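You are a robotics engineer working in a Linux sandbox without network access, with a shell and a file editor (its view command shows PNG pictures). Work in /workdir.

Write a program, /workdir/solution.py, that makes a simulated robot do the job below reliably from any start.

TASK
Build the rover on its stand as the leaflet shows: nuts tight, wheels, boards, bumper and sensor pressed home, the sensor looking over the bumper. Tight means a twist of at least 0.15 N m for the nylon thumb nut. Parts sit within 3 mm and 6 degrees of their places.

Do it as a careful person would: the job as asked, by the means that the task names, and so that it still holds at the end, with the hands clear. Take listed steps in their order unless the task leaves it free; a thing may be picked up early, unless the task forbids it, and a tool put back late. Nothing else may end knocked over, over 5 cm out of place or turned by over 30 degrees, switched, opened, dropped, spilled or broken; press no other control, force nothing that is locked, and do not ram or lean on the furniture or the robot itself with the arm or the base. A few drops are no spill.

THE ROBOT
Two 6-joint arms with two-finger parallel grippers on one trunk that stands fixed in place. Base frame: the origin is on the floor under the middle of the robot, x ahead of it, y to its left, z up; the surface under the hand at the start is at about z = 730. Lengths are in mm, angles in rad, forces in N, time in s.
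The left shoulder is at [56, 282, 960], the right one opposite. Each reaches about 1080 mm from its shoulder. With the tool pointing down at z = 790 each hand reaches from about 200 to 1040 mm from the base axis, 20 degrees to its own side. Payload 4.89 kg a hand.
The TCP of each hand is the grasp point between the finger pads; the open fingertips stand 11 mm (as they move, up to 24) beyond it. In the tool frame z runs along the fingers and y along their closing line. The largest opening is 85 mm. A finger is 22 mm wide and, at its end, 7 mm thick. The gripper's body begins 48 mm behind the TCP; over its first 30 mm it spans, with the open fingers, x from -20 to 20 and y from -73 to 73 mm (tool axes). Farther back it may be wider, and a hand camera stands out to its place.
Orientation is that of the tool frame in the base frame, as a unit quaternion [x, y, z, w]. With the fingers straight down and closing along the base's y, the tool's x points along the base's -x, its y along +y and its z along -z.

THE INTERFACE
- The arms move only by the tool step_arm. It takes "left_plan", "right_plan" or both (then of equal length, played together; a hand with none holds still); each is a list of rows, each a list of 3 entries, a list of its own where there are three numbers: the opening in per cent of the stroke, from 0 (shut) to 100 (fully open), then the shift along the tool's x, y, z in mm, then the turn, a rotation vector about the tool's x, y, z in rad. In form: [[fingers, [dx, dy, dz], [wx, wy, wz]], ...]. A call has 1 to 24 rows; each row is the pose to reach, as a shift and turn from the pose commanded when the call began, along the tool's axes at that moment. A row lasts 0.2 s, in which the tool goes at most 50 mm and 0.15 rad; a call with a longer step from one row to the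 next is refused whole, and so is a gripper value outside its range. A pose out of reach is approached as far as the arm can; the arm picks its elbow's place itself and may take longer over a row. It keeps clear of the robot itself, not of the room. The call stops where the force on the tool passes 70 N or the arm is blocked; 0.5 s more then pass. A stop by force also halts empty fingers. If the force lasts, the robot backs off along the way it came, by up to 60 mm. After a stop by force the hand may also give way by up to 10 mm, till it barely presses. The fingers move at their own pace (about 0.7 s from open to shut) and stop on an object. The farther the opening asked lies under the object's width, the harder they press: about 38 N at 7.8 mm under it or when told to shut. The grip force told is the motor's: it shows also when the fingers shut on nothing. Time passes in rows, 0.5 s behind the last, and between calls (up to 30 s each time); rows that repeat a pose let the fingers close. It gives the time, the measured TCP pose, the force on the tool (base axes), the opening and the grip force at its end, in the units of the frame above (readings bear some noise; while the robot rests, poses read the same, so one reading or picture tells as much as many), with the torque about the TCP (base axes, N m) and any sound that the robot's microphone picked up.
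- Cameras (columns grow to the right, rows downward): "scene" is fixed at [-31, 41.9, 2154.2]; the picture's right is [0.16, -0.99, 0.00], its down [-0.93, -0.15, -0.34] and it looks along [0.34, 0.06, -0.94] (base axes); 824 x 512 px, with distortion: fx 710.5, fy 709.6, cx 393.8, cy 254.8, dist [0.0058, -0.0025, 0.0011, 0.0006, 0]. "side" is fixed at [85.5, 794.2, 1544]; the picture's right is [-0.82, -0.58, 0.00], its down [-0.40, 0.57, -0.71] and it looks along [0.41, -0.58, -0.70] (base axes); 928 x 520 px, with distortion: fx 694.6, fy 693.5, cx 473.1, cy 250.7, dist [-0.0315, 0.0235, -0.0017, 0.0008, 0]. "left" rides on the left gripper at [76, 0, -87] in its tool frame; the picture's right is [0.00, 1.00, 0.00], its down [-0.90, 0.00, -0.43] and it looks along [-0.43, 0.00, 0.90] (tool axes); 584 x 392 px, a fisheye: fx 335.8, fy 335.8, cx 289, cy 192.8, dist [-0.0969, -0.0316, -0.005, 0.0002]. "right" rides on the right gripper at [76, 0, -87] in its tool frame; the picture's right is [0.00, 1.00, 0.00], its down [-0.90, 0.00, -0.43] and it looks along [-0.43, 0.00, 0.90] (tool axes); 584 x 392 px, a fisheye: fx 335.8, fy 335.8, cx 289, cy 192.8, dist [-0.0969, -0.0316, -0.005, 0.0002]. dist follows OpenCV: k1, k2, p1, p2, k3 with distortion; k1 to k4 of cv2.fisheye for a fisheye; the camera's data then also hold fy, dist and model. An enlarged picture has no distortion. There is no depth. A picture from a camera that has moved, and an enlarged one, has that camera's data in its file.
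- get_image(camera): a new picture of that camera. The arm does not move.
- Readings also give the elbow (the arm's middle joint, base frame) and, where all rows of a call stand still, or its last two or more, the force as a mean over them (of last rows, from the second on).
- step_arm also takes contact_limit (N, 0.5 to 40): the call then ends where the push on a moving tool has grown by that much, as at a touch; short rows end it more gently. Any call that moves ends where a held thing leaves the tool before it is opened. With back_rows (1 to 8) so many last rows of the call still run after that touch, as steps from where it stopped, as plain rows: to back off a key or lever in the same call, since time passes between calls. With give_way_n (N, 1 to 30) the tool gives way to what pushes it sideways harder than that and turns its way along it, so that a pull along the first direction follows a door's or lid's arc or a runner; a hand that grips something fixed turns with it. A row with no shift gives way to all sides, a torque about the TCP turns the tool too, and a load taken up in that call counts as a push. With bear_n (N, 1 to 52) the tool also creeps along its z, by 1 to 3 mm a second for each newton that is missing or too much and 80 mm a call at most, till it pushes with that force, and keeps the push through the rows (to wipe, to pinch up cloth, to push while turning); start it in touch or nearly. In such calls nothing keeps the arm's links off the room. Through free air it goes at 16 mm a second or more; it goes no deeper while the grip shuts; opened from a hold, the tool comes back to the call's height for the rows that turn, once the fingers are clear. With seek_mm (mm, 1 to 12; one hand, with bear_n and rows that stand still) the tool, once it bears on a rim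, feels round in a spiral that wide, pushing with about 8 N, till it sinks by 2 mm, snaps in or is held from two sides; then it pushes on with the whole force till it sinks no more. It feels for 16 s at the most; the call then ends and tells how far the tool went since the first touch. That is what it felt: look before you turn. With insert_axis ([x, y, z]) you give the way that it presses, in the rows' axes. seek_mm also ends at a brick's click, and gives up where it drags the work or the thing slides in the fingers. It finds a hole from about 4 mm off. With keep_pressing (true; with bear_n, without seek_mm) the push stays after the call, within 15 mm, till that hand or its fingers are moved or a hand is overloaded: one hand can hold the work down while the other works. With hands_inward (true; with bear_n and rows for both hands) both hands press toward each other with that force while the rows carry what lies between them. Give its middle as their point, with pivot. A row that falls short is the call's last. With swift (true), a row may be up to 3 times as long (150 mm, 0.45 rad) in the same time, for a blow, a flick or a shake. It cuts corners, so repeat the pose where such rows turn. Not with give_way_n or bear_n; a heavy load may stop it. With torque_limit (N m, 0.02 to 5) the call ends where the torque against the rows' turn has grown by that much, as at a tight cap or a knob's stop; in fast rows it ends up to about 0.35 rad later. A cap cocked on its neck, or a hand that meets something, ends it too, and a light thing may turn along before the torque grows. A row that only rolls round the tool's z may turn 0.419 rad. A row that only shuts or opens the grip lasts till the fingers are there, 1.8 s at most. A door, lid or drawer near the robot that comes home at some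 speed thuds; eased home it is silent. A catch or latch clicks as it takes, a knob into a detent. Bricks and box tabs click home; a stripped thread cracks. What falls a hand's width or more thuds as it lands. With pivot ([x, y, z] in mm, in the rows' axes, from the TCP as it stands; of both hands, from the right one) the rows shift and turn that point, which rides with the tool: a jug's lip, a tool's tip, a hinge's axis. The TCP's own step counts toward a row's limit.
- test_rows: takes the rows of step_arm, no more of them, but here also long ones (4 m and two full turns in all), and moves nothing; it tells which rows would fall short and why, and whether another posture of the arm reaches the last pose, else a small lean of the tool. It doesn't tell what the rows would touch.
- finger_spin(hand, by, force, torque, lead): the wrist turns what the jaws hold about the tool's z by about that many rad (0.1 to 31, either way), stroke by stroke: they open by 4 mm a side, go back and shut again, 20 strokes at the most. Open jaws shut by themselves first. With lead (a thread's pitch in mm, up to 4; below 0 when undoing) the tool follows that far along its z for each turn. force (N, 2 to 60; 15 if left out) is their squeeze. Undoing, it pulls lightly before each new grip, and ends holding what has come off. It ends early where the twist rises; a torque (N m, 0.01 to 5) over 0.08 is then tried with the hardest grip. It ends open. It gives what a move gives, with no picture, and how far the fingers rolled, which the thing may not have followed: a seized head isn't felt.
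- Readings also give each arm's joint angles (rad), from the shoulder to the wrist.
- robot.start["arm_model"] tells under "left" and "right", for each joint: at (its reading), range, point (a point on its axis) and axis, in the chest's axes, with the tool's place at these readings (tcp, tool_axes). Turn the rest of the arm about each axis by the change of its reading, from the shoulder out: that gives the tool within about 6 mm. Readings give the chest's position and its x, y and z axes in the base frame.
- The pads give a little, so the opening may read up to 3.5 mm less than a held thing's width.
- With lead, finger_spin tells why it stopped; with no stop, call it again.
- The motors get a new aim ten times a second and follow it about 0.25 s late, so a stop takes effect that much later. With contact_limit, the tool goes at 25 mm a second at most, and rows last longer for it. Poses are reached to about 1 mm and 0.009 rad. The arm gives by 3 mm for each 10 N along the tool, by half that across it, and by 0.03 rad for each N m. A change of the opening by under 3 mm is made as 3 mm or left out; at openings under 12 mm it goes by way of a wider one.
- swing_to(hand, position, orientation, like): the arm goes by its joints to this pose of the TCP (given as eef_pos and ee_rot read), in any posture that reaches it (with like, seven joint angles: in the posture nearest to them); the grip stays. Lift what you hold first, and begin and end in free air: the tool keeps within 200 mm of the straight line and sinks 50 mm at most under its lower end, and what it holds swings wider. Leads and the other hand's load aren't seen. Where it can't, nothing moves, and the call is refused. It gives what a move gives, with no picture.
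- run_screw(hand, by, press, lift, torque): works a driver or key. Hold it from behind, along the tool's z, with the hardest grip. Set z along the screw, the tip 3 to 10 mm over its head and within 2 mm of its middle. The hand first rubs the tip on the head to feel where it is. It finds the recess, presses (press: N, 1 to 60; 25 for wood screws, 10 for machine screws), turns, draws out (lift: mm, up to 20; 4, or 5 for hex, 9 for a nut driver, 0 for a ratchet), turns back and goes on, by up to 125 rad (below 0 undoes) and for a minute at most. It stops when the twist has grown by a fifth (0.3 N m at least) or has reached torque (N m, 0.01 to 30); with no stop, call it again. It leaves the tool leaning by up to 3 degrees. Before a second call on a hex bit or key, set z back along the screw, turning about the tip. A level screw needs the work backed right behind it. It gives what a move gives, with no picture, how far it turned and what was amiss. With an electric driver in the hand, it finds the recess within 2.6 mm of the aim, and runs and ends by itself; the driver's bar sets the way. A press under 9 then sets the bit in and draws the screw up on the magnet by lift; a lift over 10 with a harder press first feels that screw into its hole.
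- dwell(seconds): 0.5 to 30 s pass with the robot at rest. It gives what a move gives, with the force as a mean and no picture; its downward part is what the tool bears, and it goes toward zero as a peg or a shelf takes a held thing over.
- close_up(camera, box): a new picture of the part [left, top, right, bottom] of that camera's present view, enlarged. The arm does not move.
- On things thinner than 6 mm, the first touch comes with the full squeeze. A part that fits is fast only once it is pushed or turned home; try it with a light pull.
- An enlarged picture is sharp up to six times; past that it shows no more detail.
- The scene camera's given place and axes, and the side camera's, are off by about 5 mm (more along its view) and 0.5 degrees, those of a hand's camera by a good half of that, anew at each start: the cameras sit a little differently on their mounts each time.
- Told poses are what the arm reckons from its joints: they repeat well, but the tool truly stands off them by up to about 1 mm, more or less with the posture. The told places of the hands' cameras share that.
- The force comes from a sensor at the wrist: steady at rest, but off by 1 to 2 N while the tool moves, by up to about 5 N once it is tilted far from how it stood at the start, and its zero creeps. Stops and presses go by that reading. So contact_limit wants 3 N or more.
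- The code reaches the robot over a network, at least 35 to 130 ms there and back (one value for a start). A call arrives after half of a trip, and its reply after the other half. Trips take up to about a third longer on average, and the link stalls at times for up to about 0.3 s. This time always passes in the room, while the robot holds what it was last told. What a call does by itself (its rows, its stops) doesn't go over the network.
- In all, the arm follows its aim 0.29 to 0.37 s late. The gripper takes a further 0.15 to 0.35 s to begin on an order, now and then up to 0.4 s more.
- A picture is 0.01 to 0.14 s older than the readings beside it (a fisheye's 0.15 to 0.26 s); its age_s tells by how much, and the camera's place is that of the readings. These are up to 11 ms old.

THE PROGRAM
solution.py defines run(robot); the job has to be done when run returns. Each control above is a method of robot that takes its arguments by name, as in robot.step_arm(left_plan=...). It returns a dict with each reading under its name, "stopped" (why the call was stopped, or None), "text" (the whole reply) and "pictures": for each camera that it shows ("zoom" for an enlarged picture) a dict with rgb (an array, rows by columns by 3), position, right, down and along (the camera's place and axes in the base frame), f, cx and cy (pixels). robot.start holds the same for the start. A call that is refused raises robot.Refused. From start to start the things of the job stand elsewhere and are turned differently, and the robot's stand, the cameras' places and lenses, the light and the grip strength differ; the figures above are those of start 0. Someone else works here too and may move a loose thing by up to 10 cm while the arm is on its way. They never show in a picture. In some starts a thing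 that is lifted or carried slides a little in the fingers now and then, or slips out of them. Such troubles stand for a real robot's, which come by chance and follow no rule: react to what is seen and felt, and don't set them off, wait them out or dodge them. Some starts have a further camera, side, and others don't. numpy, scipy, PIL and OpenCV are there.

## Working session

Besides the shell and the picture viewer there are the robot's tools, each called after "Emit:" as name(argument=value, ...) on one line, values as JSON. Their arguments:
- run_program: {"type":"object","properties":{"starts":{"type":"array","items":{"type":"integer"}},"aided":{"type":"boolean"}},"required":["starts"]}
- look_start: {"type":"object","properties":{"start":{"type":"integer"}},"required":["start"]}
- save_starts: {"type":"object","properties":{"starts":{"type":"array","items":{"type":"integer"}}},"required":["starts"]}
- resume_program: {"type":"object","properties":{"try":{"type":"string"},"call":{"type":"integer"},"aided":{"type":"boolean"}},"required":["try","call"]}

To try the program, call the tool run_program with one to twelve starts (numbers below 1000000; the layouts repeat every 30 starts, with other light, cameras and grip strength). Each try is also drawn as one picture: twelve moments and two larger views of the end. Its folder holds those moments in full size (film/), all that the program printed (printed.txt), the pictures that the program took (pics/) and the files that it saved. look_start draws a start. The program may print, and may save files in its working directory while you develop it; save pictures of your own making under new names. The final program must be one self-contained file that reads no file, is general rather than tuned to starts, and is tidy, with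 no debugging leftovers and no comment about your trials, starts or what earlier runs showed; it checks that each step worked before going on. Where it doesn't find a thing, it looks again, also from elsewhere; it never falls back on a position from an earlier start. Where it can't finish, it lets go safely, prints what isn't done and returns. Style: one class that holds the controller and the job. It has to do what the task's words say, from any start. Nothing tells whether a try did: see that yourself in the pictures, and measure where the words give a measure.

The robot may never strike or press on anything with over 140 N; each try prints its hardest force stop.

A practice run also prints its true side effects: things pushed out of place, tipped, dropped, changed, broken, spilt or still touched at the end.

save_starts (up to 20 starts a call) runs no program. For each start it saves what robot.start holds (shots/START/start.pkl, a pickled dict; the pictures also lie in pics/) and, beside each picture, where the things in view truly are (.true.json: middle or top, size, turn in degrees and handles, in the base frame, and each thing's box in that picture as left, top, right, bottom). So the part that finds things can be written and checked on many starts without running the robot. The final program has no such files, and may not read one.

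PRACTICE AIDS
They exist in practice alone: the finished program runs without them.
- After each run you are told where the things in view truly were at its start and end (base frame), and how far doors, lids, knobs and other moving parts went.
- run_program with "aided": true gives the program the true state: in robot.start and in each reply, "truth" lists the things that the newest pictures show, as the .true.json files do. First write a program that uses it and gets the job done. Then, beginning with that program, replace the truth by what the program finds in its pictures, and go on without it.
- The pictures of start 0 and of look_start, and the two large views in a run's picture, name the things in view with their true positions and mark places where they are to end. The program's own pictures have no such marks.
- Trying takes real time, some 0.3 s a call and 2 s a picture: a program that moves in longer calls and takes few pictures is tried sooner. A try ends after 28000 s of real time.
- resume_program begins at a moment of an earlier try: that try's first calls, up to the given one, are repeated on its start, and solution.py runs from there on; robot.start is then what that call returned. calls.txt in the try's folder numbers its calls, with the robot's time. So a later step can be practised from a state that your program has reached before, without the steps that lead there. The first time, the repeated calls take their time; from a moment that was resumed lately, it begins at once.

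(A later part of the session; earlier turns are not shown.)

```bash
cd /workdir; ls; wc -l src/*; cat build.py; cat devtail.py
```

```text
P_chassis.pkl
P_deck.pkl
__pycache__
boot.py
build.py
colours.pkl
core.py
devfit.py
devmodels.py
devtail.py
devtruth.py
dv.py
he0.pkl
he1.pkl
lib.py
mont.py
pics
runs
shots
solution.py
src
src_old
start0
survey0.py
sv.py
t1.py
t2.py
t3.py
t4.py
t5.py
v
x1.py
x2.py
x3.py
xlib.py
   175 src/a_geom.py
   118 src/b_parts.py
   176 src/c_edges.py
   246 src/d_find.py
   104 src/e_arm.py
   113 src/f_grasp.py
   191 src/g_arms.py
   173 src/h_look.py
   176 src/i_scan.py
   103 src/j_plan.py
   260 src/k_handle.py
   123 src/l_job.py
  1958 total
"""build.py [final] : concatenate src into solution.py (dev build has the trace lines and devtail)"""
import glob,sys,re
final='final' in sys.argv
out=''
for f in sorted(glob.glob('/workdir/src/[a-z]_*.py')):
    t=open(f).read().rstrip('\n')+'\n'
    out+=('' if not out else '\n' if t.startswith('    ') else '\n\n')+t
if final:
    out=''.join(l for l in out.splitlines(True) if not l.rstrip().endswith('#dev'))
else:
    out+='\n\n'+open('/workdir/devtail.py').read()
    if len(sys.argv)>1 and sys.argv[1]!="lib": out+='\n\n'+open(sys.argv[1]).read()
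open('/workdir/solution.py' if 'lib' not in sys.argv else '/workdir/lib.py','w').write(out)
compile(out,'s','exec'); print(len(out.splitlines()),'lines')
# dev only
import pickle, os, time, sys, traceback
np.set_printoptions(precision=2, suppress=True, linewidth=220)
DEV = Record(b=None, calls=0, n=0, quiet=False, file=None)
def trace(*a):
    line = f"[{DEV.calls} {DEV.b.told['time_s'] if DEV.b else 0:.0f}] " + " ".join(f"{x:.2f}" if isinstance(x, (float, np.floating)) else str(x) for x in a)
    if DEV.file is None: DEV.file = open('trace.txt', 'a') if DEV.b and DEV.b.robot else sys.stdout
    DEV.file.write(line + "\n"); DEV.file.flush()
def show(a, b): return step_between(a, b) * [1, 1, 1, 57.3, 57.3, 57.3]
PARTS = {p.name: p for p in LOOSE + [CHASSIS]}
class Pick(pickle.Pickler):
    def persistent_id(s, o):
        if isinstance(o, Record) and hasattr(o, 'body') and hasattr(o, 'holds'): return 'p' + o.name
class Unpick(pickle.Unpickler):
    def persistent_load(s, i): return PARTS[i[1:]]
class Counting:
    def __init__(s, robot): s.robot, s.start, s.Refused = robot, robot.start, robot.Refused
    def __getattr__(s, name):
        def call(**k):
            DEV.calls += 1
            r = getattr(s.robot, name)(**k)
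            if name in ('finger_spin',) or r.get('heard', 'snap') != 'snap':
                trace(name, {a: v for a, v in k.items() if 'plan' not in a}, {a: v for a, v in r.items() if not any(x in a for x in ('pictures', 'text', 'eef_pos', 'ee_rot', 'joint', 'elbow', 'chest', 'time_s', 'ft_force', 'moment', 'opening', 'grip_force', 'mean force')) and v})
            return r
        return call
def checkpoint(b, tag):
    state = {k: v for k, v in b.__dict__.items() if k not in ('robot', 'maps', 'told', 'locate', 'survey', 'take_stock')}
    state['told'] = {k: v for k, v in b.told.items() if k != 'pictures'}; state['calls'] = DEV.calls; state['n'] = DEV.n
    os.makedirs('ck', exist_ok=True)
    with open(f'ck/{DEV.calls:04d}.pkl', 'wb') as f: Pick(f).dump(state)
    trace('CHECKPOINT', tag)
def restore(robot, path):
    b = RoverBuilder.__new__(RoverBuilder); b.robot = Counting(robot) if robot else None; b.maps = {}
    b.__dict__.update(Unpick(open(path, 'rb')).load()); DEV.calls = b.calls; DEV.n = b.n; DEV.b = b
    return b
def fresh(robot):
    DEV.b = RoverBuilder(Counting(robot)); return DEV.b
_look = RoverBuilder.look
def look(self, hand, point, half):
    v = _look(self, hand, point, half); DEV.n += 1; os.makedirs('views', exist_ok=True); v.n = DEV.calls
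    d = {k: x for k, x in v.__dict__.items() if k not in ('smooth', 'shades', 'own', 'rgb')}
    d.update(own2=[(self.opening(h), self.tool(h)) for h in self.hands.values()], jpg=cv2.imencode('.jpg', v.rgb, [1, 97, cv2.IMWRITE_JPEG_SAMPLING_FACTOR, cv2.IMWRITE_JPEG_SAMPLING_FACTOR_444])[1], opening=self.opening(hand), side=hand.side, things=self.things, load=hand.load, grip=hand.grip, bench=self.bench, why=sys._getframe(1).f_code.co_name)
    with open(f'views/{DEV.calls:04d}.pkl', 'wb') as f: Pick(f).dump(d)
    return v
RoverBuilder.look = look
def load_view(path):
    v = Record(**Unpick(open(path, 'rb')).load()); v.rgb = cv2.imdecode(v.jpg, 1); v.smooth = cv2.GaussianBlur(v.rgb, (0, 0), 0.8).astype(np.float32)
    v.own = [(gripper(round(o)), t) for o, t in getattr(v, 'own2', [(v.opening, v.tool)])]; v.shades = shade_of(v); return v
def guarded(f):
    try: f()
    except Exception: print(traceback.format_exc()[-900:])
def run(robot):
    guarded(fresh(robot).build)
def resume(robot, path, edit=None):
    b = restore(robot, '/workdir/runs/' + path)
    if edit: edit(b)
    b.locate = b.survey = b.take_stock = lambda: None
    guarded(b.build)
```

```bash
cd /workdir; cat src/a_geom.py src/b_parts.py
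```

```text
import contextlib
import functools
import itertools
import math
from types import SimpleNamespace as Record

import cv2
import numpy as np
from numpy.linalg import inv as inverse
from scipy.optimize import least_squares
from scipy.spatial import ConvexHull, cKDTree
from scipy.spatial.transform import Rotation

# ---------------------------------------------------------------- frames

EX, EY, EZ = np.eye(3)


def unit(v):
    return np.asarray(v, float) / np.linalg.norm(v)


def turn(axis, degrees):
    """Rotation matrix about an axis."""
    return Rotation.from_rotvec(unit(axis) * np.radians(degrees)).as_matrix()


def frame(origin=(0, 0, 0), axes=None):
    pose = np.eye(4)
    pose[:3, 3] = origin
    if axes is not None:
        pose[:3, :3] = axes
    return pose


def place(pose, points):
    """Points of a frame, given in its parent."""
    return np.asarray(points, float) @ pose[:3, :3].T + pose[:3, 3]


def shifted(pose, by):
    return frame(pose[:3, 3] + by, pose[:3, :3])


def nudged(pose, step):
    """The pose shifted by step[:3] and turned about its origin by step[3:]."""
    return frame(pose[:3, 3] + step[:3], Rotation.from_rotvec(step[3:]).as_matrix() @ pose[:3, :3])


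def step_between(start, end):
    """The step for which nudged(start, step) is end."""
    spin = Rotation.from_matrix(end[:3, :3] @ start[:3, :3].T).as_rotvec()
    return np.r_[end[:3, 3] - start[:3, 3], spin]


def apart(start, end):
    """Distance in mm and angle in degrees between two poses."""
    step = step_between(start, end)
    return np.linalg.norm(step[:3]), np.degrees(np.linalg.norm(step[3:]))


def angle(a, b):
    return np.degrees(np.arccos(np.clip(unit(a) @ unit(b), -1, 1)))


def aligning(a, b):
    """The smallest rotation that takes direction a to direction b."""
    axis = np.cross(a, b)
    if np.linalg.norm(axis) < 1e-9:
        axis = np.cross(a, np.eye(3)[np.argmin(np.abs(a))])
    return turn(axis, angle(a, b))


# ---------------------------------------------------------------- solids

def prism(colour, outline, ends, axis=2):
    """A convex outline, in the two axes that follow `axis`, drawn out along it."""
    outline = np.asarray(outline, float)
    after = np.roll(outline, -1, 0)
    if np.sum(outline[:, 0] * after[:, 1] - outline[:, 1] * after[:, 0]) < 0:
        outline = outline[::-1]
    rings = [np.c_[np.full(len(outline), end), outline] for end in sorted(ends)]
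    return colour, np.roll(rings, axis, 2)


def block(colour, x, y, z, corner=0.0, axis=2):
    """A box between these limits, its edges along `axis` rounded."""
    ends, u, v = np.sort(np.roll([x, y, z], -axis, 0))
    outline = []
    for quarter, (i, j) in enumerate([(1, 1), (0, 1), (0, 0), (1, 0)]):
        middle = np.array([u[i] + corner * (1 - 2 * i), v[j] + corner * (1 - 2 * j)])
        for a in np.radians(90 * quarter + np.linspace(0, 90, 5 if corner else 1)):
            outline.append(middle + corner * np.array([np.cos(a), np.sin(a)]))
    return prism(colour, outline, ends, axis)


def disc(colour, middle, radius, ends, axis=2):
    a = np.linspace(0, 2 * np.pi, 32, endpoint=False)
    return prism(colour, middle + radius * np.c_[np.cos(a), np.sin(a)], ends, axis)


def solid(prisms, spacing=1.5):
    """A body of prisms, with their faces as planes and with points along their edges."""
    normals, offsets, first, edges = [], [], [], []
    for index, (_, (low, high)) in enumerate(prisms):
        n, base, up = len(low), len(normals), unit(high[0] - low[0])
        sides = [unit(np.cross(low[(i + 1) % n] - low[i], up)) for i in range(n)]
        first.append(base)
        normals += sides + [-up, up]
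        offsets += [s @ p for s, p in zip(sides, low)] + [-up @ low[0], up @ high[0]]
        thick = (high[0] - low[0]) @ up > 0.3
        for i in range(n):
            j = (i + 1) % n
            edges.append((high[i], high[j], base + i, base + n + 1, index))
            if thick:
                edges.append((low[i], low[j], base + i, base + n, index))
                edges.append((low[j], high[j], base + i, base + j, index))
    starts, stops, face_a, face_b, owner = (np.array(column) for column in zip(*edges))
    body = Record(prisms=prisms, normals=np.array(normals), offsets=np.array(offsets), first=np.array(first),
                  colours=np.array([colour for colour, _ in prisms]), starts=starts, stops=stops,
                  corners=np.vstack([rings.reshape(-1, 3) for _, rings in prisms]))
    lengths = np.linalg.norm(stops - starts, axis=1)
    counts = np.maximum(1, np.round(lengths / spacing)).astype(int)
    edge = np.repeat(np.arange(len(edges)), counts)
    share = np.concatenate([(np.arange(n) + 0.5) / n for n in counts])
    points = starts[edge] + share[:, None] * (stops - starts)[edge]

    # Edges buried in a neighbour, or flush with one of the same colour, don't show.
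    a, b = 0.2 * body.normals[face_a[edge]], 0.2 * body.normals[face_b[edge]]
    sharp = np.sum(a * b, 1) < 0.035
    beyond, past_a, past_b = (plane_gaps(body, points + side) < 0 for side in (a + b, a - b, b - a))
    alike = body.colours[owner[edge], None] == body.colours
    buried = beyond.any(1) & (past_a.any(1) & past_b.any(1) | ~sharp)
    flush = sharp & ~beyond.any(1) & ((past_a | past_b) & alike).any(1)
    keep = ~buried & ~flush
    body.edge, body.share, body.points, body.sharp = edge[keep], share[keep], points[keep], sharp[keep]
    body.face_a, body.face_b, body.owner = face_a[body.edge], face_b[body.edge], owner[body.edge]
    body.tangents = ((stops - starts) / lengths[:, None])[body.edge]
    body.stretch = (lengths / counts)[body.edge]
    body.low, body.high = body.corners.min(0), body.corners.max(0)
    body.hull = body.corners[ConvexHull(body.corners).vertices]
    body.middle = (body.low + body.high) / 2
    body.radius = np.linalg.norm(body.corners - body.middle, axis=1).max()
    return body


def plane_gaps(body, points):
    """How far each point lies outside each prism (negative inside)."""
    return np.maximum.reduceat(points @ body.normals.T - body.offsets, body.first, axis=1)


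def cast(body, eye, points):
    """Where rays from the eye through the points meet the body (1 is at the point), and which prism."""
    slope = ((points - eye) @ body.normals.T).astype(np.float32)
    slope[slope == 0] = 1e-9
    reach = (body.offsets - body.normals @ eye).astype(np.float32) / slope
    enter = np.maximum.reduceat(np.where(slope < 0, reach, -np.inf), body.first, axis=1)
    leave = np.minimum.reduceat(np.where(slope > 0, reach, np.inf), body.first, axis=1)
    enter[(enter > leave) | (enter < 0)] = np.inf
    return enter.min(1), enter.argmin(1)


def surface(prisms, spacing):
    """Points all over the faces of the prisms."""
    def shares(length):
        return np.linspace(0, 1, int(np.ceil(length / spacing)) + 1)[:, None, None]

    points = []
    for _, (low, high) in prisms:
        rim = np.vstack([p + shares(np.linalg.norm(q - p))[:-1, 0] * (q - p) for p, q in zip(low, np.roll(low, -1, 0))])
        up, inward = high[0] - low[0], low.mean(0) - rim
        cap = rim + shares(np.linalg.norm(inward, axis=1).max()) * inward
        points += [rim + shares(np.linalg.norm(up)) * up, cap, cap + up]
    points = np.vstack([p.reshape(-1, 3) for p in points])
    return points[np.unique(np.round(points / (0.7 * spacing)), axis=0, return_index=True)[1]]
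# ---------------------------------------------------------------- the kit, in mm

def span(half, middle=0.0):
    return middle - half, middle + half


def wall(colour, axis, length, inner, thick, height):
    """A wall along x or y, bevelled inside at the top; `thick` is signed and points outward."""
    outline = np.array([(inner, 0), (inner + thick, 0), (inner + thick, height),
                        (inner + np.sign(thick), height), (inner, height - 1.1)])
    return prism(colour, outline[:, ::-1] if axis else outline, length, axis)


def pocket(colour, x, half_x, half_y, thick, height):
    return ([wall(colour, 0, span(half_x + thick, x), s * half_y, s * thick, height) for s in (1, -1)]
            + [wall(colour, 1, span(half_y + thick), x + s * half_x, s * thick, height) for s in (1, -1)])


def ring(colour, inner, outer, ends):
    a = np.linspace(0, 2 * np.pi, 21)
    rays = np.c_[np.cos(a), np.sin(a)]
    return [prism(colour, [inner * p, outer * p, outer * q, inner * q], ends) for p, q in zip(rays, rays[1:])]


def arrow(base, tip, y, half):
    return prism("white", [(base, y - half), (base, y + half), (tip, y)], (0, 0.1))


def board(colour, half_x, half_y, pins, parts):
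    """A circuit board on two plugs, and the ways to hold it by its edges."""
    plugs = [block("black", span(2.55, s * (half_x - 5.5)), span(1.27 * n + 0.2), (0, 8.2))
             for s, n in zip((-1, 1), pins)]
    holds = [(1, span(half_x - 2), span(half_y), (8.2, 9.9)), (0, span(half_x), span(half_y - 2), (8.2, 9.9))]
    return [block(colour, span(half_x), span(half_y), (8.2, 9.9), 1.7)] + parts + plugs, holds


def chassis_prisms():
    """The chassis on its stand; the origin is on top of the plate, x points to the front."""
    prisms = [block("slate", span(90), span(59), (-2.9, 0), 5.4), block("slate", (90, 106), span(30), (-2.9, 0)),
              block("wood", (-99, 115), span(45), (-STAND_HEIGHT, -2.9), 3.5), arrow(46, 60.3, 0, 8.3)]
    prisms += pocket("slate", 0, 36.6, 19.6, 2.2, 6.2) + pocket("slate", 97, 5.2, 15.2, 1.9, 9)
    for s, far in ((1, 110.3), (-1, -94.3)):
        prisms += [disc("slate", (72 * s, 0), 7.9, (0, 23.8)), disc("steel", (72 * s, 0), 3, (23.8, STUD_TOP)),
                   block("wood", span(20), span(3.6, 63.3 * s), (-2.9, 3), 1.5),
                   block("wood", span(3.6, far), span(20), (-2.9, 3), 1.5)]
        for t in (1, -1):
            across = (33.1 * t, 57.9 * t)
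            prisms += [wall("grey", 0, (8.1 * s, 77.9 * s), 35.6 * t, -2.5 * t, 10),
                       wall("grey", 0, (8.1 * s, 57 * s), 55.4 * t, 2.5 * t, 10),
                       wall("grey", 1, across, 10.6 * s, -2.5 * s, 10), wall("grey", 1, across, 75.4 * s, 2.5 * s, 10)]
    return prisms


def deck_prisms():
    sockets = [(-61.5, 31, 2, 2), (-32.5, 31, 2, 4), (-4, 25.5, 8, 2),
               (-56.5, -30, 2, 6), (-33.5, -30, 2, 3), (-4, -25.5, 5, 2)]
    return ([block("orange", span(86), span(55), (-2.5, 0))] + pocket("orange", 40, 6.2, 11.7, 2.5, 13)
            + [block("black", span(1.27 * nx + 2.12, x), span(1.27 * ny + 2.12, y), (0, 8.2))
               for x, y, nx, ny in sockets]
            + [arrow(62, 80.2, 32 * s, 10.2) for s in (1, -1)]
            + [disc("any", (72 * s, 0), 3.3, (0, 0.1)) for s in (1, -1)])


def kind(name, prisms, holds=(), ups="+z", count=1, alike=1):
    """One kind of part.

    holds: (closing axis, x, y, z limits) of boxes whose two faces the pads may take.
    ups: which of its axes can point up when it rests.  alike: how many turns about z leave it the same.
    """
    axes = {"x": EX, "y": EY, "z": EZ}
    rests = [aligning(axes[up[1]] * float(up[0] + "1"), EZ) for up in ups.split()]
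    turns = [frame(axes=turn(EZ, 360 * k / alike)) for k in range(alike)]
    return Record(name=name, body=solid(prisms), holds=holds, rests=rests, count=count, turns=turns,
                  round=alike > 2, aspects={}, grasps=None)


TABLE, MAT_THICKNESS, STAND_HEIGHT, STUD_TOP = 730.0, 11.0, 32.5, 35.5
MAT_LOW, MAT_HIGH = np.array([-127.5, -398.5]), np.array([193.5, 398.5])
MAT = solid([block("mat", *zip(MAT_LOW, MAT_HIGH), (-STAND_HEIGHT - MAT_THICKNESS, -STAND_HEIGHT))], 50)
LEAFLET = solid([prism("white", [(-43.5, -137), (221, -292), (221, -330), (-43.5, -330)], span(213), 1)], 50)
CHASSIS = kind("chassis", chassis_prisms())
DECK = kind("deck", deck_prisms(), [(1, (-12, 4), span(30.2), (0, 8.2)), (0, (31.3, 48.7), span(14.2), (0, 13))])
BATTERY = kind("battery",
               [block("blue", span(36), span(19), (1.6, 19.7)), block("blue", span(34.7), span(17.7), (0, 1.6)),
                block("white", span(22), span(15), (19.7, 19.8))],
               [(1, span(36), span(19), (1.6, 19.7)), (0, span(36), span(19), (1.6, 19.7))], "+z -z +y -y", alike=2)
MOTOR = kind("motor",
             [block("teal", (-5, 32), span(11), (0, 19), 2.7), block("steel", (-26, -5), span(10), (0.9, 18.1), 6.2, 0),
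              block("black", (-32, -26), span(11), (0, 19), 2.7), disc("white", (21, 0), 4.2, (19, 22.6)),
              disc("white", (21, 0), 2.7, (22.6, 32.7))] + [disc("steel", (1, y), 1.6, (19, 19.1)) for y in span(7.5)],
             [(0, span(32), span(8.5), (0, 19)), (1, (-5, 29), span(11), (0, 19)), (2, (-5, 16), span(11), (0, 19))],
             "+z +y -y", count=4)
WHEEL = kind("wheel",
             [disc("yellow", (0, 0), 21, (16.6, 16.7)), disc("yellow", (0, 0), 20.6, (-0.1, 0.3)),
              disc("black", (0, 0), 27.8, (2.3, 16.6)), disc("black", (0, 0), 26.1, (0, 2.3)),
              disc("hole", (0, 0), 3.1, (-0.2, 0.3))] + ring("black", 21.1, 26.2, (16.6, 19.7)),
             [(1, span(3), span(27.4), (2.3, 17.1))], "+z -z +x", count=4, alike=24)
NUT = kind("nut",
           [disc("white", (0, 0), 11.7, (4, 14)), disc("white", (0, 0), 6.5, (0, 4)),
            disc("hole", (0, 0), 3.1, (14, 14.1)), disc("hole", (0, 0), 3.6, (-0.1, 0.3))],
           [(1, span(3), span(11.3), (4, 14))], "+z -z +x", count=2, alike=24)
CONTROLLER = kind("controller", *board("purple", 31, 16, (5, 8), [
    block("beige", (-5, 13), (-5, 11), (9.9, 13), 1), block("beige", (-29.6, -20.4), (-1.6, 7.6), (9.9, 13.1), 1.5),
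    block("black", (19.5, 24.6), (-1.5, 7.6), (9.9, 11.1))]), "+z -z")
RECEIVER = kind("receiver", *board("green", 20, 12, (4, 2), [block("beige", (-5, 13), span(8), (9.9, 18), 1)]), "+z -z")
DRIVER = kind("motor driver", *board("red", 17, 15, (3, 6), [block("black", (-7, 11), span(9), (9.9, 21.8))]), "+z -z")
SERVO = kind("servo",
             [block("moss", span(11.5), span(6), (0, 24)), disc("moss", (0, 0), 5.8, (24, 27.6)),
              disc("steel", (0, 0), 2.4, (27.6, 34.7)), block("white", span(10), (5.7, 6.1), (13.9, 23))],
             [(1, span(11.5), span(6), (0, 24)), (0, span(11.5), span(6), (0, 24))], "+z +y -y +x -x")
SENSOR = kind("sensor",
              [block("navy", (-10, 4), span(23), (8, 30), 2.3), disc("grey", (0, 0), 11, (0, 8))]
              + [disc("steel", (y, 19), 8, (4, 10.5), 0) for y in span(13)],
              [(1, (-7.7, 1.7), span(23), (8, 30)), (0, (-10, 10.5), span(15), (13, 25))], "+z +x -x -z")
BUMPER = kind("bumper",
              [block("yellow", span(5.1), span(47.8), (9.3, 21.3), 4.3), block("black", span(5), span(15), (0, 9.3))],
              [(0, span(5.1), span(40), (9.3, 21.3)), (2, span(5.1), span(43), (9.3, 21.3))], "+z +x -z", alike=2)
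LOOSE = [DECK, BATTERY, WHEEL, BUMPER, MOTOR, CONTROLLER, DRIVER, SENSOR, RECEIVER, SERVO, NUT]
```

```bash
cd /workdir; cat src/c_edges.py src/d_find.py
```

```text
# ---------------------------------------------------------------- fitting solids to pictures

def project(view, points):
    local = place(inverse(view.pose), points)
    return local[..., :2] / np.maximum(local[..., 2:], 1e-3) * view.f + view.centre


def in_view(view, points, margin=4):
    pixels = project(view, points)
    return np.all((pixels > margin) & (pixels < np.array(view.rgb.shape[1::-1]) - 1 - margin), -1)


def hidden(view, points, others):
    """Which points the other bodies, given with their poses, hide from the camera."""
    eye, lost = view.pose[:3, 3], np.zeros(len(points), bool)
    rays = points - eye
    for body, pose in others:
        towards = place(pose, body.middle) - eye
        along = np.clip(rays @ towards / np.sum(rays * rays, 1), 0, 1)
        near = ~lost & (np.linalg.norm(rays * along[:, None] - towards, axis=1) < body.radius)
        if near.any():
            back = inverse(pose)
            lost[near] = cast(body, place(back, eye), place(back, points[near]))[0] < 0.995
    return lost


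def facing_edges(body, eye, index):
    """Which of these edge points show from a place in the body's own frame."""
    facing = body.normals @ eye > body.offsets
    a, b = facing[body.face_a[index]], facing[body.face_b[index]]
    index = index[(a != b) | (a & body.sharp[index])]
    if len(index):
        points = body.points[index]
        index = index[(1 - cast(body, eye, points)[0]) * np.linalg.norm(points - eye, axis=1) < 0.5]
    return index


def seen_edges(body, pose, view, others=()):
    """Indices of the body's edge points that the picture should show."""
    framed = np.flatnonzero(in_view(view, place(pose, body.points)))
    index = facing_edges(body, place(inverse(pose), view.pose[:3, 3]), framed)
    return index[~hidden(view, place(pose, body.points[index]), list(others) + view.own)]


def sample(image, pixels):
    pixels = pixels.astype(np.float32)
    return cv2.remap(image, pixels[..., 0], pixels[..., 1], cv2.INTER_LINEAR, borderMode=cv2.BORDER_REPLICATE)


def match_edges(view, points, tangents, reach):
    """Seek an edge of the picture across each edge point, about `reach` mm to either side.

    Gives the direction of search in space, how far along it the edge lies (mm), and its clearness (0 to 1).
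    """
    eye = view.pose[:3, 3]
    across = np.cross(tangents, points - eye)
    across /= np.linalg.norm(across, axis=1, keepdims=True) + 1e-9
    pixels = project(view, points)
    along = project(view, points + 0.1 * tangents) - pixels
    along /= np.linalg.norm(along, axis=1, keepdims=True) + 1e-9
    normal = along[:, ::-1] * [-1, 1]
    per_mm = np.sum((project(view, points + 0.1 * across) - pixels) * normal, 1) / 0.1
    scale = np.median(np.abs(per_mm))
    stride = max(1.0, 0.2 * scale, reach * scale / 10)
    count = int(np.ceil(2.5 * reach * scale / stride)) + 3
    steps = np.arange(-count, count + 1) * stride
    line = pixels[:, None] + normal[:, None] * steps[:, None]
    strips = [sample(view.smooth, line + k * stride * along[:, None]) for k in (-3, -1, 1, 3)]
    profile = np.mean(strips, 0)
    change = profile[:, 2:] - profile[:, :-2]
    level = cv2.blur(profile, (9, 1))[:, 1:-1] + 20
    bright = np.sum(change * level, 2, keepdims=True) / np.sum(level * level, 2, keepdims=True)
    tint = np.linalg.norm(change - bright * level, axis=2) / level.mean(2)
    strength = np.hypot(bright[..., 0], 1.5 * tint)
    middle = strength[:, 1:-1]
    peaks = np.where((middle >= strength[:, 2:]) & (middle > strength[:, :-2]), middle, 0)
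    clear = peaks ** 2 / (peaks ** 2 + 0.07 ** 2)
    near = np.exp(-0.5 * (steps[2:-2] / (reach * np.abs(per_mm[:, None]) + 1)) ** 2)
    best = np.argmax(clear * peaks ** 0.3 * near, 1)
    rows = np.arange(len(points))
    before, at, after = (strength[rows, best + k] for k in range(3))
    between = np.clip(0.5 * (before - after) / np.minimum(before - 2 * at + after, -1e-6), -0.5, 0.5)
    found = steps[best + 2] + between * stride

    # An edge of the picture belongs to the nearest edge of the solid that runs its way.
    spot = pixels + normal * found[:, None]
    rivals = cKDTree(pixels).query(spot, k=list(range(1, min(5, len(points)) + 1)))[1]
    away = np.abs(np.sum((spot[:, None] - pixels[rivals]) * normal[rivals], 2))
    parallel = np.abs(np.sum(along[rivals] * along[:, None], 2)) > 0.95
    taken = np.any(parallel & (away < np.abs(found[:, None]) - 1.0), 1)
    return across, found / per_mm, clear[rows, best] * ~taken


EDGE_NOISE = 1.0

# How far a pose may stray from what is expected, along (mm) and about (rad) three axes.
FREE = (1e3,) * 6
LEVEL = (1e3, 1e3, 1e3, 1e-5, 1e-5, 1e3)
RESTING = (1e3, 1e3, 1e-3, 1e-5, 1e-5, 1e3)
LYING = (30, 30, 3, 0.1, 0.1, 1)
ROUGHLY = (3, 3, 3, 0.1, 0.1, 0.1)
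IN_PLACE = (0.15, 0.15, 0.1, 0.002, 0.002, 0.004)
ON_STUD = (0.1, 0.1, 5, 0.001, 0.001, 0.001)
HELD_FAST = (1, 1, 0.3, 0.004, 0.004, 0.01)
HELD_LOOSELY = (3, 1, 3, 0.01, 0.2, 0.01)
ON_STAND = (3, 3, 0.5, 0.001, 0.001, 0.01)
ON_ROVER = (0.4, 0.4, 0.05, 0.005, 0.005, 0.005)


def edge_rows(body, pose, view, index, reach):
    """Least-squares rows that move a body onto its edges in one picture: points, directions, gaps, weights."""
    points = place(pose, body.points[index])
    across, gap, clear = match_edges(view, points, body.tangents[index] @ pose[:3, :3].T, reach)
    return points, across, gap, clear * body.stretch[index] / (1 + (gap / (0.8 * reach)) ** 2)


def fit(body, pose, views, reaches, others=(), spread=FREE, prior=None, axes=np.eye(3)):
    """Refine a body's pose on its edges. Along and about each of the axes it stays within about `spread` of `prior`."""
    pivot = frame(body.middle)
    prior = (pose if prior is None else prior) @ pivot
    basis = np.kron(np.eye(2), axes)
    stiffness = basis @ np.diag((EDGE_NOISE / np.asarray(spread, float)) ** 2) @ basis.T
    for reach in reaches:
        middle = pose @ pivot
        normal, right = stiffness + np.diag([0.3, 0.3, 0.3, 30, 30, 30]), stiffness @ step_between(middle, prior)
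        for view in views:
            index = seen_edges(body, pose, view, others)
            if len(index) > 5:
                points, across, gap, weight = edge_rows(body, pose, view, index, reach)
                rows = np.c_[across, np.cross(points - middle[:3, 3], across)]
                normal += rows.T @ (rows * weight[:, None])
                right += rows.T @ (weight * gap)
        pose = nudged(middle, np.linalg.solve(normal, right)) @ inverse(pivot)
    return pose


def boldness(body, eye, index):
    """The length that edge points show, less where the same paint lies on both sides."""
    points = body.points[index]
    across = np.cross(body.tangents[index], points - eye) / np.linalg.norm(points - eye, axis=1, keepdims=True)
    length = np.linalg.norm(across, axis=1)
    aside = 0.6 * across / (length[:, None] + 1e-9)
    reach, owner = cast(body, eye, np.vstack([points + aside, points - aside]))
    one, other = np.where(np.isfinite(reach), body.colours[owner], "").reshape(2, -1)
    return body.stretch[index] * length * np.where(one == other, 0.25, 1.0)


def edge_share(body, pose, views, others=(), within=0.6):
    """The share of a body's visible edges that the pictures bear out."""
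    good = total = 0.0
    for view in views:
        index = seen_edges(body, pose, view, others)
        if len(index) > 5:
            _, gap, clear = match_edges(view, place(pose, body.points[index]),
                                        body.tangents[index] @ pose[:3, :3].T, 1.5 * within)
            weight = boldness(body, place(inverse(pose), view.pose[:3, 3]), index)
            good += np.sum(weight * np.clip(1.6 * clear - 0.4, 0, 1) * np.exp(-0.5 * (gap / within) ** 2))
            total += weight.sum()
    return good / (total + 1e-6)


def hand_eye(tools, sightings, weights, height=None):
    """The camera's error in the tool frame, and the one level pose, that best explain these sightings of a body."""
    def unpack(x):
        return nudged(np.eye(4), x[:6]), frame(x[6:9], turn(EZ, x[9]))

    def misfit(x):
        eye, pose = unpack(x)
        steps = [weight * step_between(pose, tool @ eye @ inverse(tool) @ seen)
                 for tool, seen, weight in zip(tools, sightings, weights)]
        return np.r_[(steps / np.repeat([0.3, 0.002], 3)).ravel(), x[:6] / np.repeat([4, 0.01], 3),
                     0 if height is None else 50 * (x[8] - height)]

    first = sightings[np.argmax(weights)]
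    start = np.r_[np.zeros(6), first[:3, 3], np.degrees(np.arctan2(first[1, 0], first[0, 0]))]
    return unpack(least_squares(misfit, start, loss="soft_l1", x_scale="jac").x)
# ---------------------------------------------------------------- finding parts in pictures

# Each paint's colour in light that shows the mat as listed, and how much glare it may take on.
PAINTS = {"mat": (66, 104, 82, 0), "grey": (120, 121, 122, 20), "white": (185, 183, 178, 20),
          "steel": (140, 138, 136, 90), "slate": (48, 49, 53, 30), "black": (24, 24, 25, 45), "hole": (50, 52, 44, 45),
          "beige": (146, 137, 122, 60), "wood": (140, 108, 74, 30), "orange": (175, 85, 36, 45),
          "yellow": (172, 145, 30, 60), "red": (135, 20, 25, 60), "purple": (62, 36, 80, 60),
          "blue": (42, 100, 178, 70), "navy": (27, 52, 132, 70), "teal": (30, 112, 115, 60),
          "green": (22, 85, 46, 60), "moss": (22, 52, 40, 70)}
PAINT_INDEX = {name: i for i, name in enumerate(list(PAINTS) + ["any"])}
SHADES, BRIGHTEST = 40, 300.0


def paint_table():
    """For every colour that a pixel can have, how well it goes with each paint (0 to 1)."""
    def features(rgb):
        logs = np.log(rgb + 5)
        return np.stack([logs[..., 0] - logs[..., 1], logs[..., 2] - logs[..., 1], logs.mean(-1)], -1)

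    levels = ((np.arange(SHADES) + 0.5) / SHADES) ** 2 * BRIGHTEST
    colours = np.stack(np.meshgrid(levels, levels, levels, indexing="ij"), -1).reshape(-1, 3)
    pixels = features(colours).astype(np.float32)
    hue = 0.04 + 1.5 / (colours.mean(1, keepdims=True) + 5)
    spread = np.c_[hue, hue, np.full_like(hue, 0.2)].astype(np.float32)
    odds = np.zeros((len(colours), len(PAINT_INDEX)), np.float32)
    for i, (*rgb, gloss) in enumerate(PAINTS.values()):
        glares = np.linspace(0, 1, 7) ** 2 * gloss
        for light, glare in itertools.product((0.3, 0.45, 0.65, 0.9, 1.2, 1.5), glares):
            miss = np.sum(((pixels - features(light * np.array(rgb) + glare).astype(np.float32)) / spread) ** 2, 1)
            odds[:, i] += (1 + miss / 5) ** -4
    odds[:, -1] = best = odds.max(1)
    return odds / (odds + 0.15 * best[:, None] + 1e-3)


def shade_of(view):
    """The picture as indices into the paint table."""
    steps = np.minimum(np.sqrt(view.smooth * view.gain / BRIGHTEST) * SHADES, SHADES - 1).astype(np.int32)
    return (steps[..., 0] * SHADES + steps[..., 1]) * SHADES + steps[..., 2]


def mat_pixels(view):
    red, green, blue = np.moveaxis(view.smooth + 3, 2, 0)
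    return (green > 1.25 * red) & (green > 1.1 * blue)


def ray(view, pixels):
    directions = np.concatenate([(pixels - view.centre) / view.f, np.ones_like(pixels[..., :1])], -1)
    return directions @ view.pose[:3, :3].T


def on_level(view, pixels, z):
    """Where the pixels' rays reach this height."""
    directions = ray(view, np.asarray(pixels, float))
    reach = (z - view.pose[2, 3]) / np.minimum(directions[..., 2], -0.05)
    return view.pose[:3, 3] + directions * reach[..., None]


def reduced(view, centre, half, grain):
    """A square of the picture, `half` mm to each side of a point, at about `grain` mm a pixel."""
    middle = project(view, centre)
    shrink = view.f / place(inverse(view.pose), centre)[2] * grain
    size = int(2 * half / grain)
    corner = middle - shrink * size / 2
    source = cv2.GaussianBlur(view.smooth, (0, 0), 0.45 * shrink) if shrink > 1.5 else view.smooth
    smooth = cv2.warpAffine(source, np.array([[shrink, 0, corner[0]], [0, shrink, corner[1]]]), (size, size),
                            flags=cv2.INTER_LINEAR | cv2.WARP_INVERSE_MAP, borderMode=cv2.BORDER_REPLICATE)
    return Record(pose=view.pose, f=view.f / shrink, centre=(view.centre - corner) / shrink, smooth=smooth,
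                  gain=view.gain)


def slopes(view):
    """The picture's structure tensor (xx, xy, yy), from relative changes of brightness and tint."""
    logs = np.log(view.smooth + 20)
    logs = 1.5 * logs - 0.9 * logs.mean(2, keepdims=True)
    dx, dy = cv2.Sobel(logs, -1, 1, 0) / 4, cv2.Sobel(logs, -1, 0, 1) / 4
    return np.sum(dx * dx, 2), np.sum(dx * dy, 2), np.sum(dy * dy, 2)


def edge_planes(view):
    """For eight directions, how clear an edge runs that way at or next to each pixel."""
    xx, xy, yy = slopes(view)
    strength = np.hypot(xx - yy, 2 * xy)
    way = np.arctan2(2 * xy, xx - yy)
    clear = strength / (strength + 0.1 ** 2)
    planes = np.dstack([clear * np.maximum(0, -np.cos(way - k * np.pi / 4)) ** 2 for k in range(8)])
    return 0.6 * cv2.dilate(planes, np.ones((3, 3))) + 0.4 * cv2.dilate(planes, np.ones((5, 5)))


def aspect(part, direction):
    """Sample points on the edges and faces that a kind of part shows toward a direction of its own frame."""
    key = tuple(np.round(4 * direction).astype(int))
    if key not in part.aspects:
        body, toward = part.body, unit(key)
        eye = body.middle + 400 * toward
        index = facing_edges(body, eye, np.arange(len(body.points)))
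        length = np.cumsum(boldness(body, eye, index))
        index = index[np.searchsorted(length, (np.arange(80) + 0.5) / 80 * length[-1])]
        grid = np.linspace(-body.radius, body.radius, 40)
        aims = body.middle + np.array(list(itertools.product(grid, grid, [0]))) @ aligning(EZ, toward).T
        reach, owner = cast(body, eye, aims)
        hit = np.flatnonzero(np.isfinite(reach))
        hit = hit[np.linspace(0, len(hit) - 1, 80).astype(int)]
        faces, colours = eye + (aims[hit] - eye) * reach[hit, None], body.colours[owner[hit]]
        keyed = colours == body.colours[0]
        part.aspects[key] = (body.points[index], body.tangents[index], faces,
                             np.array([PAINT_INDEX[c] for c in colours]), faces[keyed if keyed.any() else ...].mean(0))
    return part.aspects[key]


def search(part, view, spot, attitudes, keep=4):
    """The likeliest poses of a part whose main colour shows around a spot on the ground."""
    grain = max(0.7, part.body.radius / 42)
    small = reduced(view, spot, 1.7 * part.body.radius + 20, grain)
    planes, shades = edge_planes(small), shade_of(small)
    eye = view.pose[:3, 3]
    toward = unit(eye - spot)
    edges, tangents, faces, paints, anchors = map(np.array, zip(*[aspect(part, toward @ axes) for axes in attitudes]))
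    hull = part.body.hull @ attitudes[:, 2].T
    anchors = np.einsum("hij,hj->hi", attitudes, anchors)
    origins = spot + toward * ((anchors[:, 2] - hull.min(0)) / toward[2])[:, None] - anchors

    def pixels(points):
        return project(small, points @ attitudes.transpose(0, 2, 1) + origins[:, None])

    size, steps = len(shades), np.arange(-9, 10, 3)
    shifts = np.array(list(itertools.product(steps, steps)))
    at_edges = pixels(edges)
    along = pixels(edges + tangents) - at_edges
    way = np.round(np.arctan2(along[..., 1], along[..., 0]) * 8 / np.pi).astype(int) % 8
    at_edges, at_faces = (np.clip(np.round(p), 9, size - 10).astype(np.int32) @ [1, size]
                          for p in (at_edges, pixels(faces)))
    scores = np.array([planes.reshape(-1, 8)[at_edges + shift, way].mean(1)
                       * PAINT_FIT[shades.ravel()[at_faces + shift], paints].mean(1) for shift in shifts @ [1, size]])
    best, poses = scores.max(0), []
    while len(poses) < keep and best.max() > max(0.15, 0.75 * scores.max()):
        h = best.argmax()
        shift = shifts[scores[:, h].argmax()]
        anchor = origins[h] + anchors[h]
        poses.append(frame(on_level(small, project(small, anchor) + shift, anchor[2]) - anchors[h], attitudes[h]))
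        likeness = np.max([np.sum(attitudes * (attitudes[h] @ same[:3, :3]), (1, 2)) for same in part.turns], 0)
        best[likeness > 1 + 2 * np.cos(np.radians(22))] = 0
    return poses


def paint_share(part, pose, views, others=()):
    """How well the pictures' colours go with the part's faces (0 to 1)."""
    fits = []
    for view in views:
        toward = unit(place(inverse(pose), view.pose[:3, 3]) - part.body.middle)
        _, _, faces, paints, _ = aspect(part, toward)
        points = place(pose, faces)
        shown = in_view(view, points) & ~hidden(view, points, list(others) + view.own)
        columns, rows = np.round(project(view, points[shown])).astype(int).T
        fits.extend(PAINT_FIT[view.shades[rows, columns], paints[shown]])
    return np.mean(fits) if len(fits) > 10 else 0.0


def match(part, pose, views, others=()):
    """How well the pictures bear out a part at this pose (0 to 1)."""
    return edge_share(part.body, pose, views, others) * paint_share(part, pose, views, others)


def covered(view, bodies):
    """A mask of the pixels that the bodies, given with their poses, take up."""
    mask = np.zeros(view.shades.shape, np.uint8)
    for body, pose in bodies:
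        for _, rings in body.prisms:
            corners = place(pose, rings.reshape(-1, 3))
            if place(inverse(view.pose), corners)[:, 2].min() > 10:
                cv2.fillConvexPoly(mask, cv2.convexHull(np.round(project(view, corners)).astype(np.int32)), 1)
    return cv2.dilate(mask, np.ones((9, 9))) > 0


def seeds(part, view, allowed, per_mm):
    """Pixels around which a part may show: patches of its colour or, for the faint ones, of corners."""
    colour, rings = part.body.prisms[0]
    size = np.linalg.norm(rings - rings.mean((0, 1)), axis=2).max() * per_mm / 2
    fitting = PAINT_FIT[view.shades, PAINT_INDEX[colour]]

    def halved(image):
        return cv2.resize(image.astype(np.float32), None, fx=0.5, fy=0.5, interpolation=cv2.INTER_AREA)

    def gathered(image):
        return cv2.GaussianBlur(image, (0, 0), 0.55 * size)

    if part in (NUT, SERVO, RECEIVER):
        xx, xy, yy = slopes(view)
        weight = allowed * (xx + yy > 0.05 ** 2) / (np.sqrt(xx + yy) + 0.1) ** 2
        xx, xy, yy = (gathered(halved(weight * term)) for term in (xx, xy, yy))
        patch, response = None, 5 * (xx + yy - np.hypot(xx - yy, 2 * xy)) * gathered(halved(fitting))
    else:
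        patch = halved(allowed & (fitting > 0.75))
        response = gathered(patch)
    found = []
    while len(found) < part.count + 3 and response.max() > 0.08:
        peak = np.array(cv2.minMaxLoc(response)[3], float)
        cv2.circle(response, np.int32(peak), int(1.7 * size), 0, -1)
        if patch is not None:
            pixels = np.argwhere(patch > 0.5)[:, ::-1]
            for _ in range(5):
                near = np.linalg.norm(pixels - peak, axis=1) < 1.2 * size
                peak = pixels[near].mean(0) if near.any() else peak
        if all(np.linalg.norm(2 * peak - other) > size for other in found):
            found.append(2 * peak + 0.5)
    return found


def sphere(count):
    """Directions spread evenly all round."""
    z = 1 - (2 * np.arange(count) + 1) / count
    a = np.arange(count) * np.pi * (3 - np.sqrt(5))
    return np.c_[np.sqrt(1 - z * z) * np.cos(a), np.sqrt(1 - z * z) * np.sin(a), z]


def levelled(part, pose):
    """The pose turned about the part's middle into its nearest way of resting, and by how many degrees."""
    up = pose[2, :3]
    ups = [rest[2] for rest in part.rests]
    if part.round:
        ups = [EZ, -EZ, unit([up[0] + 1e-9, up[1], 0])]
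    lying = pose[:3, :3] @ max(ups, key=lambda u: u @ up)
    pivot = frame(place(pose, part.body.middle))
    return pivot @ frame(axes=aligning(lying, EZ)) @ inverse(pivot) @ pose, angle(lying, EZ)


def lowest(part, pose):
    return place(pose, part.body.hull)[:, 2].min()


def overlap(a, b):
    """Whether two things would take up the same room."""
    if np.linalg.norm(middle_of(a) - middle_of(b)) > a.part.body.radius + b.part.body.radius:
        return False
    for one, other in ((a, b), (b, a)):
        body = one.part.body
        inner = np.vstack([body.middle, (body.hull[::3] + body.middle) / 2])
        if np.mean(plane_gaps(other.part.body, place(inverse(other.pose) @ one.pose, inner)).min(1) < 0) > 0.15:
            return True
    return np.linalg.norm(middle_of(a) - middle_of(b)) < 12


def middle_of(thing):
    return place(thing.pose, thing.part.body.middle)


PAINT_FIT = paint_table()
```

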